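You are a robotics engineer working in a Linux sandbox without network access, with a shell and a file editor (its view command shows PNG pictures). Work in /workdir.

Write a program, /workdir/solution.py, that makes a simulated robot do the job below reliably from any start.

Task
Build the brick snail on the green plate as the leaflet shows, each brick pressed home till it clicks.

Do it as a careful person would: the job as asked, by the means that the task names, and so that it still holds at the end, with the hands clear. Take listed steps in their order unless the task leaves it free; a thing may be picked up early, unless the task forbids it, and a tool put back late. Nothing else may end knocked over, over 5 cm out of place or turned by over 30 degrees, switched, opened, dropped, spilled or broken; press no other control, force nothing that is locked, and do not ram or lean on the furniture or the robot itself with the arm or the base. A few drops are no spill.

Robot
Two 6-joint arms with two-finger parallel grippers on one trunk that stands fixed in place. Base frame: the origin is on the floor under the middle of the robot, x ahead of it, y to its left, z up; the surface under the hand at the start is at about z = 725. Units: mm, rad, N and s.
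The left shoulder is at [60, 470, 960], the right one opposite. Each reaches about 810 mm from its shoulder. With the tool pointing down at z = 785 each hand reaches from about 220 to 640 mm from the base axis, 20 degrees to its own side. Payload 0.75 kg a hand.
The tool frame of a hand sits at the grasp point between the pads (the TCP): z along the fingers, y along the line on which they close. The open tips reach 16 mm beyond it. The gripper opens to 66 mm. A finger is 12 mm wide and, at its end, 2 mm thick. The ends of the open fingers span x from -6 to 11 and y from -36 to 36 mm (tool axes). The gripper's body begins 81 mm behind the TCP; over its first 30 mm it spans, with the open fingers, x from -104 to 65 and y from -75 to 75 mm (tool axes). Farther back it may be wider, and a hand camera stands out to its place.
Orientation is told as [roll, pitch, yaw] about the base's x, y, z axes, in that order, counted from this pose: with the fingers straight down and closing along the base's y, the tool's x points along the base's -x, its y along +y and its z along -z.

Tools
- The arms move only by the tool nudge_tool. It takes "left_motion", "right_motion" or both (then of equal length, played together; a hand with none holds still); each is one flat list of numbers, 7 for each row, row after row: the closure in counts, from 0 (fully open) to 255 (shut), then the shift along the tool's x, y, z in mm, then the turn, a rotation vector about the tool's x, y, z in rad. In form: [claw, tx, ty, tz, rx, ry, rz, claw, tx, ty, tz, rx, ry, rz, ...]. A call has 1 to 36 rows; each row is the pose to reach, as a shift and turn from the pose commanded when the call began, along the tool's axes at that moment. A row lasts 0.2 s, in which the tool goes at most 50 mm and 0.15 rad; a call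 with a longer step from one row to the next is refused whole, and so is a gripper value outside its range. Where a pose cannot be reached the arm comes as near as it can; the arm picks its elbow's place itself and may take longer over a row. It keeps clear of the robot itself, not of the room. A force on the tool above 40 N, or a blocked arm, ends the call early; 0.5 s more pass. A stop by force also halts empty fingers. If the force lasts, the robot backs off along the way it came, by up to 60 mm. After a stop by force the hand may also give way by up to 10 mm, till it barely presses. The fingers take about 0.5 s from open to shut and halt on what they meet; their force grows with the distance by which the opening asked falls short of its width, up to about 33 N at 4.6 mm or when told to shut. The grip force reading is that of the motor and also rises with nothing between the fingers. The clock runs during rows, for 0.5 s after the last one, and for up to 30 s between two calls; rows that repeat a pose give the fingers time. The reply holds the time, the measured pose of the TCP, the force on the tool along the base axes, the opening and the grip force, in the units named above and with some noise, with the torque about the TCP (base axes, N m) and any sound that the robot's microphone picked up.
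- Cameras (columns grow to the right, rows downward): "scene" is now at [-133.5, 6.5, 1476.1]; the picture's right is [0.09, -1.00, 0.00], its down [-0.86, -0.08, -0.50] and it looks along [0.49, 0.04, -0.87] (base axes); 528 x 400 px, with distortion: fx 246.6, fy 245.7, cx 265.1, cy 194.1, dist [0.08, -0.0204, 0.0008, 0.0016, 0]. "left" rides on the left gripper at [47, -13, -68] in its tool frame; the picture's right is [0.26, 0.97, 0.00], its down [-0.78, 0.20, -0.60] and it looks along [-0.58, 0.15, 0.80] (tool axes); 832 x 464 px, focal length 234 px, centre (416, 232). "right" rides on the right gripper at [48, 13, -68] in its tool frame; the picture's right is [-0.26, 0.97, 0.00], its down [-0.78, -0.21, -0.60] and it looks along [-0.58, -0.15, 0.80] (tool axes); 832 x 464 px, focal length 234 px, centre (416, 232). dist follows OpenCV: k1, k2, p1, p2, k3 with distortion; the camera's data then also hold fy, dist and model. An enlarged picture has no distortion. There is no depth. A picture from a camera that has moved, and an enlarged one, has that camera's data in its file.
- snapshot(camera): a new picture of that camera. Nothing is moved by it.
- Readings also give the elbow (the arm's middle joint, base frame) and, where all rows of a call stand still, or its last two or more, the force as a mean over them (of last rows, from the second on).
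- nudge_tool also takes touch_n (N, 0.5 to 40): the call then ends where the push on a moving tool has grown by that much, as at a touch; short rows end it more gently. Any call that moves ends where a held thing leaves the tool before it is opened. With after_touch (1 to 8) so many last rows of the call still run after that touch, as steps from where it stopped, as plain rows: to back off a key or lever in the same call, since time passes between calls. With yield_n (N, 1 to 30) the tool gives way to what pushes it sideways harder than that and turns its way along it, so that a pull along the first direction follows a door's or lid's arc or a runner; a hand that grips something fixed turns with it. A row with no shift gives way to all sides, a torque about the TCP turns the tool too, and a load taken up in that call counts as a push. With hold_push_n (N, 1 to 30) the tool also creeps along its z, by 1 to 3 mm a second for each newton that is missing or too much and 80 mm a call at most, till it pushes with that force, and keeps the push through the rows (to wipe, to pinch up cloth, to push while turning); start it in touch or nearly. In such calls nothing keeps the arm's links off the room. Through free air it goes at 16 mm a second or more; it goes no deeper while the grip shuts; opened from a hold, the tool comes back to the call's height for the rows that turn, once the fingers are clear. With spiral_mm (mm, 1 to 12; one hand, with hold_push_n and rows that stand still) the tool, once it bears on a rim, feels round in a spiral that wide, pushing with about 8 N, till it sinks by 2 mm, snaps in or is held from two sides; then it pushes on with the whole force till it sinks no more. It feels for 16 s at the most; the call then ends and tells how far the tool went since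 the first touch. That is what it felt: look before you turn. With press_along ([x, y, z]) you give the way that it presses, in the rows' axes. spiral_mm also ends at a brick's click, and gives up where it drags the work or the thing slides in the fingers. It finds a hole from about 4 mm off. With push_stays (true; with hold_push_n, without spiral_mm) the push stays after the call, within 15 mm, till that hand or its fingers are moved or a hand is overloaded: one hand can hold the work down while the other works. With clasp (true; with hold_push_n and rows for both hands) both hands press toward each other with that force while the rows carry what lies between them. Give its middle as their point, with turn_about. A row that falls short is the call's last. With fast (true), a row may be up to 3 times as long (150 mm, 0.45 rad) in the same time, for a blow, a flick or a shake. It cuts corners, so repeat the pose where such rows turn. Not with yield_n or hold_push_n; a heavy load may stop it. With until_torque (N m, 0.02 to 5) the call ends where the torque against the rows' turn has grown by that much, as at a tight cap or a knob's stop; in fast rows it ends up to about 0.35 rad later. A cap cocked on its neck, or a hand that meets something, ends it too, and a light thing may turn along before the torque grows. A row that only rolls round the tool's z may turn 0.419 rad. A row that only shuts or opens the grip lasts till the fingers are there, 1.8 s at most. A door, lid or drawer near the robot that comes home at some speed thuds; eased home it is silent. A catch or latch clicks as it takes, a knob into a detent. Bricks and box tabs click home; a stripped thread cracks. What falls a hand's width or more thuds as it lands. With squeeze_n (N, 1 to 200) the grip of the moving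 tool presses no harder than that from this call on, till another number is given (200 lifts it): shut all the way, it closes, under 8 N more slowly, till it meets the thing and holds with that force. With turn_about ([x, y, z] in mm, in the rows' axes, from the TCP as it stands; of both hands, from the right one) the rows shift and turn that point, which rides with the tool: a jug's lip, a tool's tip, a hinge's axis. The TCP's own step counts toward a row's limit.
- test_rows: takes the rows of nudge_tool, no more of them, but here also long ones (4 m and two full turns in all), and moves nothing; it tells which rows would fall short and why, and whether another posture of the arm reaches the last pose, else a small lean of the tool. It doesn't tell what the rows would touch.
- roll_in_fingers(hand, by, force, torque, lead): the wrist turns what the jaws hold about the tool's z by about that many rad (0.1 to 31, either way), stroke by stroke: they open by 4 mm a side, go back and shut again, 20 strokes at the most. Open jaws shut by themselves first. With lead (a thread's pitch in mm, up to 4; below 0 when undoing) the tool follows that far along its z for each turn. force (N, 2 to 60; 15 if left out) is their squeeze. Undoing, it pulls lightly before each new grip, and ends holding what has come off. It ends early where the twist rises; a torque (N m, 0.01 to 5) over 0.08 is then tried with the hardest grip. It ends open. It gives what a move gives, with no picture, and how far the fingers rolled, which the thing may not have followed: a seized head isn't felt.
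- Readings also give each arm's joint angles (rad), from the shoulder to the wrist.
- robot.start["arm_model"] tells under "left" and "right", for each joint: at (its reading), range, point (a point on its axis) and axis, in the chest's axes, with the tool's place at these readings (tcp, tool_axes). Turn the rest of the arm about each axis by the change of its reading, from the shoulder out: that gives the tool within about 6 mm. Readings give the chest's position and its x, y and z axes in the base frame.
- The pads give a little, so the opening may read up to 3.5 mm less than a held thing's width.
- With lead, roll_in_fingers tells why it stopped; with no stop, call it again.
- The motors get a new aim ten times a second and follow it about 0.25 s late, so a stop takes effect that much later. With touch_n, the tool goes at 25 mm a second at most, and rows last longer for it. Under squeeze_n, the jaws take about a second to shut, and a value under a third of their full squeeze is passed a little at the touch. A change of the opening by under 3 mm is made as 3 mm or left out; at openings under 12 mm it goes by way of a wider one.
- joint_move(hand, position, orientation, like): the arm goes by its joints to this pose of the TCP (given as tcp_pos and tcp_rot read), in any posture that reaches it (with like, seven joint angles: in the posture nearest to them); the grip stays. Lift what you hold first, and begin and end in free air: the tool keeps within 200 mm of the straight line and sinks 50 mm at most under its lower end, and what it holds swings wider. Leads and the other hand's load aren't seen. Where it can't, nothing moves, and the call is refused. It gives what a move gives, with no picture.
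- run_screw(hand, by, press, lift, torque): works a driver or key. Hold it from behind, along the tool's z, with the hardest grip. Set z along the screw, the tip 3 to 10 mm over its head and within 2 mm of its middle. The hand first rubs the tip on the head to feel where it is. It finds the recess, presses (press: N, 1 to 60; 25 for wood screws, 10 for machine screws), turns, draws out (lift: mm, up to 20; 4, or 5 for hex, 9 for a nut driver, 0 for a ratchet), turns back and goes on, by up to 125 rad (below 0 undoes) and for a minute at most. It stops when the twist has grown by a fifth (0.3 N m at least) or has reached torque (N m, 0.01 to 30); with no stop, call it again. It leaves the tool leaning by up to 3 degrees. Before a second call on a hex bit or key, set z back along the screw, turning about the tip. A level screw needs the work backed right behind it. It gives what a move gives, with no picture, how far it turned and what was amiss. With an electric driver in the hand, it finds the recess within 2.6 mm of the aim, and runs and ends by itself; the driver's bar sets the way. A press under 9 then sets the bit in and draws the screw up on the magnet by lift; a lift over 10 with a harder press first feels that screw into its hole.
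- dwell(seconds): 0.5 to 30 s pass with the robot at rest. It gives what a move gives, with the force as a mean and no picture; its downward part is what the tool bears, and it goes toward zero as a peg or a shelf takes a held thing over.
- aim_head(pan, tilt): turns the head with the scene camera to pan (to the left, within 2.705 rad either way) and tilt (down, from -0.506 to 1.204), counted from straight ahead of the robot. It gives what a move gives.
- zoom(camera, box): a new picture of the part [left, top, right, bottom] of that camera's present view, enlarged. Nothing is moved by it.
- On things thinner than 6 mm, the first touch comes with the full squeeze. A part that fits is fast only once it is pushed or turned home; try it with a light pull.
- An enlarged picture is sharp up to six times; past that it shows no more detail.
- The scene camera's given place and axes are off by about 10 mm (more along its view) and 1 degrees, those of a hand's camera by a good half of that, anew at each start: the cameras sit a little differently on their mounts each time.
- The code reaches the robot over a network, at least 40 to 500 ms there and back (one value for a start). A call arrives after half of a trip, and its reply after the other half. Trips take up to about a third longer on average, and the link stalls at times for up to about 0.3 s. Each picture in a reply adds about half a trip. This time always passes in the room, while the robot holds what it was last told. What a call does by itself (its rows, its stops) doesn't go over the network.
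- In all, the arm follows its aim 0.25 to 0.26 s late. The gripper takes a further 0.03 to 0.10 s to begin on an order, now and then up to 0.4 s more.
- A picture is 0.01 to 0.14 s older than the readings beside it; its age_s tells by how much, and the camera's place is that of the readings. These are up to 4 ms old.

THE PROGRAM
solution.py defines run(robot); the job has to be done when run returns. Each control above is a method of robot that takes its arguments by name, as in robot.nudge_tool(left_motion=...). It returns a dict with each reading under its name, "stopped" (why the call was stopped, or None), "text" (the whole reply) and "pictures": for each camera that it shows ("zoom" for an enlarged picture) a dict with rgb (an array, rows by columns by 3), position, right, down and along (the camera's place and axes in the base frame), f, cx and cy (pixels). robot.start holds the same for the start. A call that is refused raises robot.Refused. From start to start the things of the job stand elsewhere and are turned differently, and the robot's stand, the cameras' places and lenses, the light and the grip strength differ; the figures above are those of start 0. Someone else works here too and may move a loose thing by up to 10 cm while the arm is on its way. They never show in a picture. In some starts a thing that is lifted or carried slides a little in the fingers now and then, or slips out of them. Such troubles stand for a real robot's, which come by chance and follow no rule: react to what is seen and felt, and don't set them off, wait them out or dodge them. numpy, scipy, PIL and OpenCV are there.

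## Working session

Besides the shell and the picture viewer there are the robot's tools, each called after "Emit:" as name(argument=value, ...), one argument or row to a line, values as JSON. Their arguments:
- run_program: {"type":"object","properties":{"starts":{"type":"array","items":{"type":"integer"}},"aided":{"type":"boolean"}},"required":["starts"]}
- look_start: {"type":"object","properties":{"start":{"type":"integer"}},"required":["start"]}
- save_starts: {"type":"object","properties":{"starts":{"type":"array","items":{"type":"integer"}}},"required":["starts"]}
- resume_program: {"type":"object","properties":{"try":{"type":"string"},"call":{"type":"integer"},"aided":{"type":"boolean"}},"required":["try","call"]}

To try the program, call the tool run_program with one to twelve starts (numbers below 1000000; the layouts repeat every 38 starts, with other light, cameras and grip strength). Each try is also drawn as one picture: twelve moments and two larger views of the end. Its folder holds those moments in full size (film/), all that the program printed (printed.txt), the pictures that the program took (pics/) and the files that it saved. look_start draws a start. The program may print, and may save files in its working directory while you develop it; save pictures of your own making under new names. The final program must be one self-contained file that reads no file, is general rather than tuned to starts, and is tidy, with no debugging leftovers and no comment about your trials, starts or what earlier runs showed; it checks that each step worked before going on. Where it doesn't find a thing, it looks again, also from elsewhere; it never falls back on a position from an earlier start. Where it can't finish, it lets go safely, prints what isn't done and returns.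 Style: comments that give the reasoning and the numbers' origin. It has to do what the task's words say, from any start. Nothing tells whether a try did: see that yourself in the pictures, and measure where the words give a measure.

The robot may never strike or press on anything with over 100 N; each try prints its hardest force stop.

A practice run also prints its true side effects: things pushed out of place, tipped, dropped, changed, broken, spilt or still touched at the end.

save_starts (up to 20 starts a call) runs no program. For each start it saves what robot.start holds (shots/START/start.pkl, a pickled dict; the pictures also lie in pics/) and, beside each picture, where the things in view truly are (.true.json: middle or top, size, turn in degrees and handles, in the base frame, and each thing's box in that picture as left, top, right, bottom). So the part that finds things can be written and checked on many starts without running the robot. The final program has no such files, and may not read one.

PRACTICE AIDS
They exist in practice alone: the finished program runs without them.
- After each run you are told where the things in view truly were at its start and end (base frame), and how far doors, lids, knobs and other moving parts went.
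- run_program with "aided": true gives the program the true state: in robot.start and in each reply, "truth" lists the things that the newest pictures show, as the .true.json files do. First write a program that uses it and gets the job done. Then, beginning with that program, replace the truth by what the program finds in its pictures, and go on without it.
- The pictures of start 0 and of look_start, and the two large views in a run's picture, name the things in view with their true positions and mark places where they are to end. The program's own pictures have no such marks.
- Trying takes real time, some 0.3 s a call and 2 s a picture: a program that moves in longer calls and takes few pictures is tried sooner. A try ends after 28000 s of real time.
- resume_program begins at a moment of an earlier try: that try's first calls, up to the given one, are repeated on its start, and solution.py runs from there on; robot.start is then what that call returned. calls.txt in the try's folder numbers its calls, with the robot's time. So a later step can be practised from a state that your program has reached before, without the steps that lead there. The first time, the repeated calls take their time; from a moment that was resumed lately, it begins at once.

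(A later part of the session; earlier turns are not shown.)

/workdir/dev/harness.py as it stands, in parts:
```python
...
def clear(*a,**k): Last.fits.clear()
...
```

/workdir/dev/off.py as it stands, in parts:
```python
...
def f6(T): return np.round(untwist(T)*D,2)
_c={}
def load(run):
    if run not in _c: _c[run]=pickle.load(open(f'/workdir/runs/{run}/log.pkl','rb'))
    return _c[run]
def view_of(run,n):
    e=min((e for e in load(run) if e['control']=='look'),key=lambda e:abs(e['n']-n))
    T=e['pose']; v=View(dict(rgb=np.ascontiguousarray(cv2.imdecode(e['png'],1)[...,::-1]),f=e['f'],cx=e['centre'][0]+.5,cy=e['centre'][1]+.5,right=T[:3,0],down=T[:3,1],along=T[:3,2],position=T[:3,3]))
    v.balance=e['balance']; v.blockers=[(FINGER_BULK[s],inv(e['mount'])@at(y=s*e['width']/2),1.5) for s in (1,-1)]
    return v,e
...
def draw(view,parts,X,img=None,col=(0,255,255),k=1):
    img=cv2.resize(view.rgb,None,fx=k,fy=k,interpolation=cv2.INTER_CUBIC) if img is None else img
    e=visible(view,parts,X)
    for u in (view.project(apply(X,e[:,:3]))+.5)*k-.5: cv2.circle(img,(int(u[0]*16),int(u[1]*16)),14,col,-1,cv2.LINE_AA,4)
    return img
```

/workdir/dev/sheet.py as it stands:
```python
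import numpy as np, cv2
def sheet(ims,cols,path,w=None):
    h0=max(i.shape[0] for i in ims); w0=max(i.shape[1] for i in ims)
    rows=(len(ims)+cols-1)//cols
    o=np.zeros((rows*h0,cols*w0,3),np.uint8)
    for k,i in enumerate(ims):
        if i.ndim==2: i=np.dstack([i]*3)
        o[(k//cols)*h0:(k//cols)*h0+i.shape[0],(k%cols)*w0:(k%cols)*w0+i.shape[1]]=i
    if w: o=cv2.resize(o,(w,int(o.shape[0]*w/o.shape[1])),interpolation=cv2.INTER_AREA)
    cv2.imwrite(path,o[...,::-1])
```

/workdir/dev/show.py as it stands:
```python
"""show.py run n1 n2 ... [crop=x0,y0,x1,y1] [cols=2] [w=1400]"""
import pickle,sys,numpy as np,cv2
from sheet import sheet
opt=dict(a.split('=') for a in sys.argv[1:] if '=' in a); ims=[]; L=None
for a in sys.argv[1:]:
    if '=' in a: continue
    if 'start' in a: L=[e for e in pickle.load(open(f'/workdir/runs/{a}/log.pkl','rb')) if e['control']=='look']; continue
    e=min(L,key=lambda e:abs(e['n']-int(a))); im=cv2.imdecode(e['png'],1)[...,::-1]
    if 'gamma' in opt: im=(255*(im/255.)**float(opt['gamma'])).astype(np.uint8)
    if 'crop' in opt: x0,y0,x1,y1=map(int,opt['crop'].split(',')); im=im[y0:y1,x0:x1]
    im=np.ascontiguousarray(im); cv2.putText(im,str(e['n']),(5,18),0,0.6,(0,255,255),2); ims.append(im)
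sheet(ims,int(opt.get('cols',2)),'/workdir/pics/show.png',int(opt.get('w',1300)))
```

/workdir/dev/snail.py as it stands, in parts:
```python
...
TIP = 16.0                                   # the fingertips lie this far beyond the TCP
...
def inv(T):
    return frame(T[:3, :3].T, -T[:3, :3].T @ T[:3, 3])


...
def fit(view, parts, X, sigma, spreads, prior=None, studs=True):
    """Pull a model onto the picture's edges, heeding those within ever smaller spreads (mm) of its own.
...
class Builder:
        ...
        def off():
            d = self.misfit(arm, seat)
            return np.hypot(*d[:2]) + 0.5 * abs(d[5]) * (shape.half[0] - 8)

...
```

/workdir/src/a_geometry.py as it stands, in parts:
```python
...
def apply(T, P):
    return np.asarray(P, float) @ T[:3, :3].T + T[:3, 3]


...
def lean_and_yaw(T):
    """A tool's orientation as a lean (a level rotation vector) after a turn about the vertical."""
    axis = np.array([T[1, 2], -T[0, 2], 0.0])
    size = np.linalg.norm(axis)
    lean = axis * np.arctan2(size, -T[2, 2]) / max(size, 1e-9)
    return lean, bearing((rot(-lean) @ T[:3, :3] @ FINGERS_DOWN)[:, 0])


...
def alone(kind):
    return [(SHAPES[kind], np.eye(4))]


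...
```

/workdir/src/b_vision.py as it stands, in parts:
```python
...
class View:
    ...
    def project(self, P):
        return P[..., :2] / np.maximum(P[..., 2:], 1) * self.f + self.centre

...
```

View /workdir/pics/show.png

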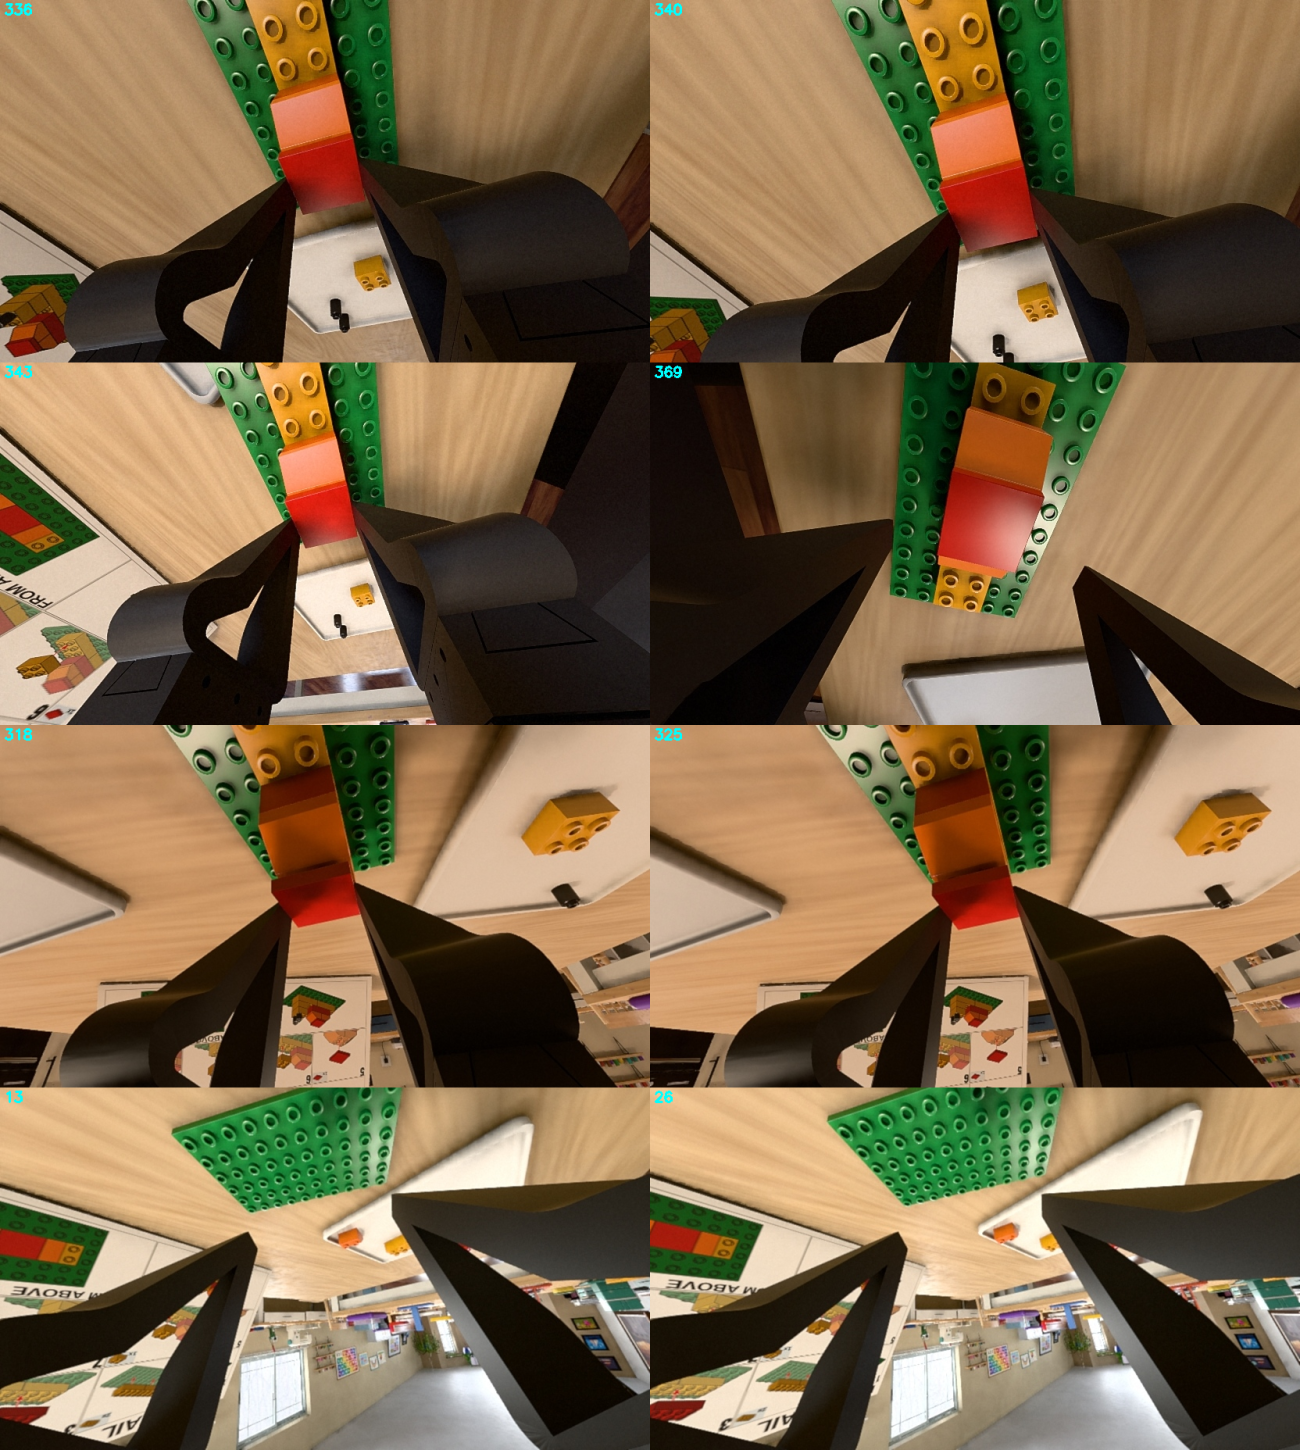

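```bash
cd /workdir/dev && cat > t24.py <<'E'
from off import *
import sys,glob,os
for d in sorted(sum((glob.glob(f'/workdir/runs/{a}*') for a in sys.argv[1:]),[])):
    run=os.path.basename(d)
    if not os.path.exists(d+'/log.pkl'): continue
    prev=None; k=0; out=[]
    for e in load(run):
        if e['control']!='look': continue
        if e['load'] is None: prev=None; k=0; continue
        k+=1
        if prev is not None and k>2:
            x=f6(inv(prev)@e['load'][2])
            if np.linalg.norm(x[:3])>1.8 or np.abs(x[3:5]).max()>3.5: out.append((e['n'],e['load'][0],k,x.round(1).tolist()))
        prev=e['load'][2]
    print(run,out)
    import off; off._c.clear()
E
python3 t24.py 011 012 013; cd ..; awk -F'[][ ]' '($2>=160 && $2<=200)||($2>=338 && $2<=362)' runs/013_start0/printed.txt | cut -c1-165;  grep -B4 "doesn't find the plate" runs/013_start0/printed.txt | cut -c1-165
```

```text
011_start1 [(368, 'tile', 3, [-0.4, 0.2, -3.6, -0.4, 1.5, -0.8])]
011_start2 []
011_start5 []
012_start0 []
012_start1 [(36, 'long', 3, [-0.2, -0.1, -2.1, -0.6, -0.2, -0.6]), (345, 'tile', 3, [0.0, 0.0, -1.8, 0.3, 0.3, -0.5]), (454, 'square', 3, [0.0, 0.0, -2.9, -0.1, 0.6, 0.3]), (537, 'round', 3, [0.2, -0.3, -3.0, -0.0, -0.7, 0.0])]
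012_start12 [(686, 'round', 3, [-0.4, -1.8, -3.2, 1.4, 0.9, 0.0])]
012_start3 []
012_start5 [(159, 'slope', 3, [0.7, -0.0, -3.6, 0.4, -1.4, -0.0]), (199, 'slope', 3, [-0.6, -0.3, -3.3, -0.6, -0.7, 0.4]), (236, 'tile', 3, [0.1, -0.0, 3.7, -0.5, -9.2, -1.0]), (239, 'tile', 4, [-0.8, -0.1, -3.2, -0.3, 9.6, 0.2])]
012_start8 []
013_start0 []
013_start10 []
013_start14 []
013_start3 [(337, 'tile', 3, [0.6, -0.5, -1.0, 0.4, -8.6, 0.4]), (343, 'tile', 6, [-0.4, 0.4, 1.4, 0.4, 10.5, -0.2])]
013_start4 [(84, 'long', 3, [0.3, 0.2, -2.6, 0.7, -0.6, 0.2]), (474, 'round', 3, [-0.1, 0.1, -3.8, -1.1, -0.6, -0.0])]
013_start6 [(351, 'tile', 21, [-0.8, 0.1, 6.8, -0.5, 0.1, -0.7])]
013_start8 [(368, 'tile', 21, [1.1, -0.6, -1.3, 1.7, -1.2, 1.4])]
013_start9 []
[160 161s]   sight 0.83 0.79 REL [-0.57  0.35  4.38 -0.52  0.54  0.03] F 2.3 plate [ 346.2 -118.1  724.4   -0.2   -0.3   13.5] H [-1.1 -1.9 25.6]
[162 162s]   sight 0.85 0.78 REL [ 0.04  0.59  4.06 -0.55  0.4   0.03] F 1.9 plate [ 346.2 -118.1  724.4   -0.3   -0.3   13.5] H [-1.2 -1.9 25.7]
[164 163s]   sight 0.83 0.79 REL [-0.05  0.04  3.92 -0.44  0.36 -0.25] F 2.2 plate [ 346.2 -117.7  724.4   -0.3   -0.3   13.8] H [-1.2 -1.9 25.8]
[166 166s]      push 6 [ 0.84  0.73  3.3  -0.26  0.07 -0.25] 4.5 31.4
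[167 166s]   sight 0.83 0.79 REL [-0.01 -0.03  3.35 -0.12  0.15  0.08] F 4.5 plate [ 347.  -116.2  724.4   -0.3   -0.3   13.4] H [-1.2 -1.9 25.8]
[167 166s]   LANDED True
[168 167s]      push 20 [-0.2  -0.39  2.8  -0.1   0.14  0.08] 17.9 31.2
[169 168s]      push 26 [-0.55 -1.57  0.09 -0.38  0.27  0.19] 22.7 30.7
[170 169s]      push 31 [-0.42 -1.64 -0.41 -0.27  0.15  0.19] 34.8 30.5
[171 170s]      push 35 [-0.44 -1.73 -0.41 -0.27  0.15  0.19] 29.8 30.5
[172 171s]      push 38 [-0.44 -1.73 -0.41 -0.27  0.15  0.19] 34.8 30.5
[173 173s] TEXT ['stopped in row 2 (right hand): the force on the tool passed its limit at 40 N (the readings are from after the stop); the commanded pose is now the
[173 173s]      push 45 [-0.61 -1.59 -0.31 -0.27  0.15  0.19] 5.6 30.5
[177 176s]   inspect 0.73 0.80 [-0.04 -0.17  1.83  5.16  0.09  0.03]
[177 176s] BUILT 2 home 1
[177 176s] PRESS AGAIN Step(kind='long', colour='yellow', x=32, y=0, layer=0, turn=0)
[181 181s]   inspect 0.45 0.72 [-0.18 -0.15  3.97  0.17  0.17 -0.21]
[190 190s]      push 20 [ 379.24 -107.01  767.92] 17.4 0.0
[191 191s]      push 26 [ 379.34 -107.01  767.82] 26.2 0.0
[192 192s] TEXT ['heard: click']
[192 192s]      push 31 [ 378.88 -105.12  766.01] 31.1 0.0
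[193 194s]      push 3 [ 378.57 -105.11  766.21] 2.6 0.0
[195 198s] PLAN long red left cost 7.0 at [356. 294. 726.] lean [ 0. -0.] yaw -1 spot [275. -15. 725.   0.   0.   0.] real 369
[198 202s]   spy 0.79 [ 4.4 10.2 -4.8  0.   0.  -0.7]
[338 336s] PLAN slope orange left cost 7.0 at [408. 114. 727.] lean [ 0. -0.] yaw -89 spot [275. -15. 725.   0.   0.   0.] real 640
[341 340s]   spy 0.78 [ 1.  -3.1 -0.3  0.   0.  -1.5]
[344 343s]   spy 0.84 [-0.8  0.3 -0.1  0.   0.   0.2]
[348 348s] TEXT ['stopped in row 2 (left hand): the force on the tool passed its limit at 45 N (the readings are from after the stop); the commanded pose is now the 
[348 348s] TRUTH at trouble [('yellow two-by-four bri', [373.0, -106.0, 743.0]), ('yellow two-by-four bri', [310.0, -122.0, 743.0]), ('red two-by-four brick', [326.0
[357 356s] SURVEY [ 350.4 -117.2  725.     0.     0.    14.9] [('sqy', 342, 111, 726, 0.78), ('sqy', 248, -388, 728, 0.71), ('tir', 297, -282, 728, 0.9), ('slo', 407
[357 356s] PLAN slope orange left cost 7.0 at [407. 112. 727.] lean [ 0. -0.] yaw -86 spot [275. -15. 725.   0.   0.   0.] real 680
[359 371s]   spy 0.78 [ 1.1 -4.5 -0.6  0.   0.  -1.3]
[362 373s]   spy 0.84 [-0.6  0.3  0.   0.   0.   0.3]
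[446 457s]   LANDED False
[447 458s]   slant [0.   0.45]
[450 460s]   sight 0.90 0.27 REL [ 1.73  8.69 21.4   0.12  0.18 -0.6 ] F 1.6 plate [ 345.5 -117.6  725.    -0.2   -0.6   13.3] H [-0.4 -0.1 17.5]
[450 460s]   LANDED None
After 5 bricks: the hand's camera doesn't find the plate
```

```bash
cd /workdir/dev && cat > states.py <<'E'
from off import *
import sys
run,a,b=sys.argv[1],int(sys.argv[2]),int(sys.argv[3])
for e in load(run):
    if not a<=e['n']<=b: continue
    if e['control']=='state':
        l,y=lean_and_yaw(e['pose']); print(e['n'],e['arm'][0],'tip',apply(e['pose'],[0,0,TIP]).round(1),'lean',np.degrees(l[:2]).round(1),'yaw %.1f'%np.degrees(y),'F',e['force'],'lag',((e['q']-e['cmd'])*1000).round(0))
    elif e['control']=='shift': print('    shift',e['way'].round(1))
    elif e['control']=='look': print(e['n'],'look',round(e['f']),'w',e['width'])
E
python3 states.py 013_start0 338 366; awk -F'[][ ]' '($2>=420 && $2<=470)' ../runs/013_start0/printed.txt | cut -c1-165; python3 show.py 013_start0 344 362 446 450 cols=2
```

```text
338 r tip [ 295.4 -467.4  985.4] lean [ 0.7 -0.5] yaw -0.4 F -2.7 lag [ 1. 13. 14.  8. -1.  7.]
339 l tip [297.7 468.  983.2] lean [-1.2 -1.2] yaw 0.0 F -2.9 lag [ -8.  12.  22.  18. -21. -12.]
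340 l tip [408.9 120.1 811.3] lean [0.5 0.2] yaw -88.5 F 0.0 lag [-10. -14.  14.  -5.   1.   1.]
341 look 234 w 65.8
342 l tip [409.1 120.  811. ] lean [0.7 0. ] yaw -88.7 F 2.0 lag [ -8. -12.  11. -10.   3.   1.]
343 l tip [407.9 115.3 767.2] lean [ 0.3 -0.1] yaw -90.1 F 2.9 lag [ -8. -10. -12. -11.  17.   2.]
344 look 530 w 42.7
345 l tip [410.  112.8 752.8] lean [-0.4 -0.7] yaw -89.7 F 3.4 lag [ -6. -10. -11.  -8.  -0.   0.]
346 l tip [410.6 112.6 752.4] lean [-1.  -1.3] yaw -89.7 F 20.8 lag [-12. -28. -18. -11.  10.  -3.]
    shift [ -4.6   0.7 -11. ]
347 l tip [412.3 110.5 753. ] lean [-2.2 -2.5] yaw -89.8 F 39.3 lag [-17. -62. -21. -13.  16.  -7.]
    shift [ -5.1   0.9 -16.7]
349 l tip [411.7 109.9 753.5] lean [-2.4 -2.6] yaw -89.8 F 1.0 lag [ 0. -0.  0. -0. -0.  0.]
350 l tip [411.8 110.6 789.5] lean [-2.4 -2.7] yaw -89.7 F -3.7 lag [-0. 32.  5. -0. -3.  1.]
351 l tip [412.6 110.1 791.7] lean [-2.7 -2.9] yaw -89.7 F -3.7 lag [-1. 27.  4.  0. -4.  0.]
352 l tip [299.  470.5 989.1] lean [-1.  -1.5] yaw 0.0 F -0.3 lag [-16.  10.   4.  19.  -5. -23.]
358 l tip [406.3 116.6 809.3] lean [ 0.6 -0.2] yaw -85.4 F 1.1 lag [ -3. -12.  18. -11.  -8.  12.]
359 look 234 w 66.0
360 l tip [407.  115.5 809.5] lean [ 0.9 -0. ] yaw -85.5 F 1.7 lag [ -3.  -5.   5. -11.   4.  11.]
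361 l tip [405.4 111.5 763.5] lean [ 0.2 -0.2] yaw -86.6 F 0.8 lag [ -5.  -2. -13. -11.   8.   9.]
362 look 514 w 43.0
363 l tip [404.3 111.6 748.2] lean [ 0.2 -0.2] yaw -86.7 F 1.6 lag [ -4.  -1. -10. -10.   4.   3.]
364 l tip [402.7 110.9 741.8] lean [ 0.3 -0.2] yaw -86.8 F 2.3 lag [ -3.  -2.  -9. -13.   4.   5.]
    shift [-1.3 -0.7 -6.4]
365 l tip [402.1 110.6 736. ] lean [ 0.3 -0.2] yaw -86.9 F 1.8 lag [ -1.  -4.  -7. -13.   3.   5.]
    shift [ 0.4 -0.  -6. ]
366 l tip [402.1 110.6 735.8] lean [ 0.2 -0.2] yaw -87.1 F 5.6 lag [ -1.  -4.  -6. -12.   2.   2.]
[422 436s]   spy 0.94 [ 0.  -0.6  0.5  0.   0.  -0.1]
[428 442s]   fetched True 30.7 0.94 [ 0.3 -0.1 -0.  -0.2 -0.   0.4]
[430 444s]   sight 0.92 0.92 REL [-28.55  -2.38  41.57  -0.63   0.22  -0.43] F 0.4 plate [ 346.1 -117.4  724.9    0.3   -0.1   13.5] H [-0.3 -0.1 17.3]
[430 444s]   slant [ 0.43 -0.12]
[433 448s]   sight 0.89 0.76 REL [10.24 -2.45 19.82  0.12 -0.16 -0.08] F 3.3 plate [ 346.  -117.7  725.     0.    -0.2   13.4] H [-0.4 -0.1 17.4]
[435 450s]   sight 0.88 0.76 REL [ 4.02 -3.24 13.29  0.18 -0.02 -0.15] F 1.5 plate [ 345.9 -117.9  725.1    0.    -0.2   13.4] H [-0.4 -0.1 17.4]
[437 451s]   sight 0.90 0.71 REL [ 2.54 -0.38 12.38  0.45 -0.01 -0.07] F 3.1 plate [ 345.8 -117.6  725.1   -0.3   -0.3   13.4] H [-0.4 -0.1 17.5]
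[439 452s]   sight 0.80 0.66 REL [ 1.52 -0.17  7.83  0.68 -0.18 -0.03] F 2.6 plate [ 345.9 -117.6  725.    -0.3   -0.3   13.4] H [-0.3  0.  17.1]
[441 454s]   sight 0.90 0.67 REL [ 0.49 -0.69  4.83  0.19  0.23 -0.2 ] F 2.6 plate [ 346.  -117.6  725.    -0.2   -0.6   13.4] H [-0.4 -0.1 17.5]
[443 455s]   sight 0.87 0.66 REL [-0.24 -0.41  3.79 -0.23 -0.33 -0.21] F 2.2 plate [ 346.  -117.8  725.    -0.2   -0.4   13.3] H [-0.6 -0.2 17.7]
[445 457s]      push 10 [-0.01 -0.33  2.4  -0.22 -0.53 -0.28] 6.6 30.7
[446 457s]   sight 0.89 0.66 REL [ 0.8  -0.48  2.61 -0.05 -0.14 -0.13] F 6.6 plate [ 345.5 -117.6  725.    -0.2   -0.6   13.3] H [-0.5 -0.2 17.7]
[446 457s]   LANDED False
[447 458s]   slant [0.   0.45]
[450 460s]   sight 0.90 0.27 REL [ 1.73  8.69 21.4   0.12  0.18 -0.6 ] F 1.6 plate [ 345.5 -117.6  725.    -0.2   -0.6   13.3] H [-0.4 -0.1 17.5]
[450 460s]   LANDED None
[453 463s] TRUTH at trouble [('yellow two-by-four bri', [347.0, -111.0, 784.0]), ('yellow two-by-four bri', [285.0, -126.0, 784.0]), ('red two-by-four brick', [301.0
```

View /workdir/pics/show.png

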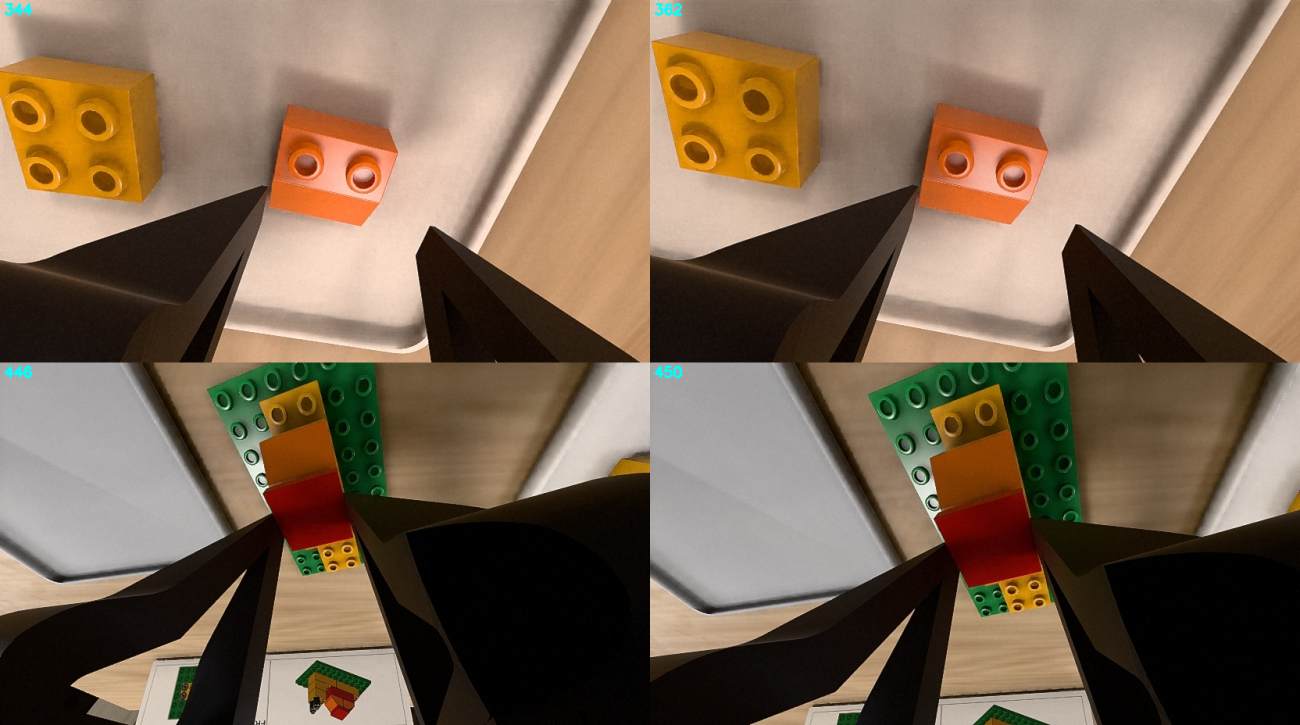

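```bash
cd /workdir/dev && cat > t25.py <<'E'
from off import *
import off
ims=[]
for run in ('013_start6','013_start0','013_start10','013_start3','013_start8','013_start4','013_start14','012_start12'):
    L=[e for e in load(run) if e['control']=='look' and e['load'] and e['load'][0]=='tile']
    out=[]
    for i,e in enumerate(L[:14]):
        v,_=view_of(run,e['n']); X=inv(e['mount'])@L[min(i+1,len(L)-1)]['load'][2]
        f=fit(v,alone('tile'),X,[3,3,3,.05,.05,.05],(1,.7,.5,.3,.25)); H=e['mount']@f.X
        out.append('%d:%.1f,%.1f,%.1f'%(e['f'],H[0,3],H[2,3],np.degrees(np.arcsin(H[0,2]))))
        if run in('013_start6','013_start10') and i in (0,2,8):
            k=int(round(1200/e['f'])); c=(v.project(f.X[:3,3])*k).astype(int); im=draw(v,alone('tile'),f.X,k=k); ims.append(im[c[1]-230:c[1]+270,c[0]-280:c[0]+280])
    print(run,' '.join(out)); off._c.clear()
sheet(ims,3,'/workdir/pics/show.png',1600)
E
python3 t25.py; cd ..; for d in runs/013_start* runs/012_start{1,5,12}; do awk '/PLAN/{k=$4} /heard: click/{c=1;next} c&&/push/{printf "%s:%s/%s ", k,$4,$(NF-1); c=0}' $d/printed.txt; echo; done
```

```text
013_start6 493:0.3,17.1,-0.6 233:0.3,17.0,1.3 339:0.6,16.4,-1.7 340:0.7,16.3,-2.1 338:0.8,16.1,-2.4 312:0.8,16.1,-2.6 301:0.8,16.1,-2.6 295:0.7,16.2,-2.5 284:0.8,16.0,-2.7 283:0.8,16.0,-2.8 281:0.9,16.0,-3.7 320:0.8,15.9,-3.5 304:0.9,16.0,-3.8 292:0.9,15.9,-4.0
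013_start0 405:-0.3,17.3,-0.0 233:-0.3,17.4,0.7 259:-0.4,17.4,1.0 253:-0.4,17.4,1.0 254:-0.4,17.5,0.8 244:-0.3,17.2,1.0 240:-0.4,17.6,0.9 239:-0.6,17.9,1.5 235:-0.5,17.7,1.1 281:-0.4,17.5,0.9 233:-0.5,17.7,1.1 408:-0.3,17.3,0.6 405:-0.5,17.2,0.4 233:-0.4,17.0,0.4
013_start10 541:2.4,19.0,-24.3 233:2.0,19.9,-23.5 359:2.2,19.5,-24.1 347:2.2,19.4,-24.0 325:2.3,19.4,-24.0 318:2.3,19.4,-23.9 309:2.0,19.8,-23.7 309:2.1,19.7,-23.8 306:2.3,19.3,-24.0 357:2.3,19.4,-24.0 335:2.3,19.3,-24.1 325:2.3,19.3,-24.0 319:2.3,19.3,-24.0 312:2.1,19.7,-23.8
013_start3 483:-0.5,16.9,0.7 483:-2.2,19.9,15.5 469:-0.2,19.0,12.5 233:-1.1,20.0,20.7 355:-0.7,19.5,20.9 309:-0.9,19.7,20.9 296:0.2,18.3,9.6 284:0.1,18.4,9.7 277:0.1,18.4,10.2 269:-0.0,18.5,10.5
013_start8 444:0.0,18.3,0.4 233:0.1,18.1,-1.7 296:0.6,17.1,-2.8 296:0.6,17.2,-2.9 292:1.1,16.2,-4.3 275:1.2,15.9,-4.4 261:1.7,15.2,-5.4 259:1.6,15.2,-5.3 256:1.7,14.9,-6.3 254:1.9,14.7,-7.8 253:1.9,14.6,-8.1 290:1.5,15.6,-7.4 275:2.1,14.5,-8.4 262:1.9,15.0,-8.3
013_start4 395:0.4,17.6,0.1 395:0.5,17.5,0.2 458:-0.4,17.2,1.0 233:-0.4,17.1,0.5 305:-0.3,16.9,-0.1 287:-0.3,16.9,-0.3 279:-0.4,17.1,-0.1 273:-0.3,17.0,-0.1 271:-0.3,17.0,-0.0 267:-0.3,17.1,0.0 307:-0.2,16.8,-0.5 303:-0.2,16.8,-0.4 290:-0.2,16.9,-0.2 277:-0.4,17.1,-0.1
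013_start14 427:-0.5,18.3,-11.9 233:0.1,16.9,-13.8 303:-0.1,17.4,-13.2 278:-0.1,17.4,-13.1 262:-0.0,17.4,-13.4 255:-0.1,17.4,-13.3 247:0.2,17.5,-11.6 246:-0.1,17.8,-11.4 245:-0.1,17.7,-11.2
012_start12 472:0.4,17.7,-0.0 233:0.8,16.8,-1.1 331:0.7,16.9,-0.9 304:1.0,16.6,-1.4 288:1.0,16.5,-1.5 283:1.0,16.5,-1.5 276:1.2,16.2,-1.8 273:1.2,16.2,-2.0 274:1.1,16.3,-1.8 322:0.8,16.9,-1.1 324:0.8,16.9,-1.0 324:0.8,16.9,-1.0 302:1.1,16.5,-1.7 289:1.0,16.5,-1.7
long:31/27.6 long:31/31.1 long:31/25.4 slope:20/14.3 slope:20/16.8 tile:45/1.8 square:20/15.8 square:20/17.1 round:13/1.5 round:8/4.8 
long:35/30.6 long:31/25.9 long:38/35.6 slope:20/20.5 slope:31/29.3 
long:26/21.9 long:38/33.0 long:26/24.5 slope:20/18.2 slope:20/16.2 tile:20/20.8 square:20/16.8 square:20/17.5 round:13/14.2 round:10/5.6 
long:26/21.2 long:38/35.4 long:26/20.8 slope:20/17.8 slope:31/27.7 tile:20/19.3 square:20/16.7 square:20/19.1 round:8/9.1 round:9/5.7 
long:26/22.3 long:38/33.9 long:26/22.1 slope:20/16.0 slope:20/18.0 tile:20/19.1 square:20/17.5 square:20/19.5 round:13/10.5 round:10/5.6 
long:31/32.3 long:26/21.3 long:31/27.9 slope:20/19.4 slope:20/14.5 
long:35/28.7 long:26/25.9 long:35/31.1 slope:31/25.5 slope:20/14.2 tile:31/27.8 square:31/26.3 square:20/19.1 round:7/6.0 round:27/20.8 

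long:31/26.8 long:26/20.7 long:31/26.6 slope:35/35.0 slope:20/17.9 tile:20/17.4 square:26/21.0 square:20/16.8 round:20/18.8 round:9/5.8 round:20/10.9 
long:31/28.2 long:26/18.5 long:26/26.1 slope:20/16.7 slope:20/15.6 tile:26/31.3 square:20/16.7 square:26/19.8 round:20/21.8 round:10/11.2 round:31/21.8 
long:35/32.7 long:45/0.1 long:31/28.2 slope:20/18.3 slope:20/14.3 tile:8/8.0 tile:26/23.2 square:20/18.0 square:20/15.6 round:20/22.3 round:20/10.7 
```

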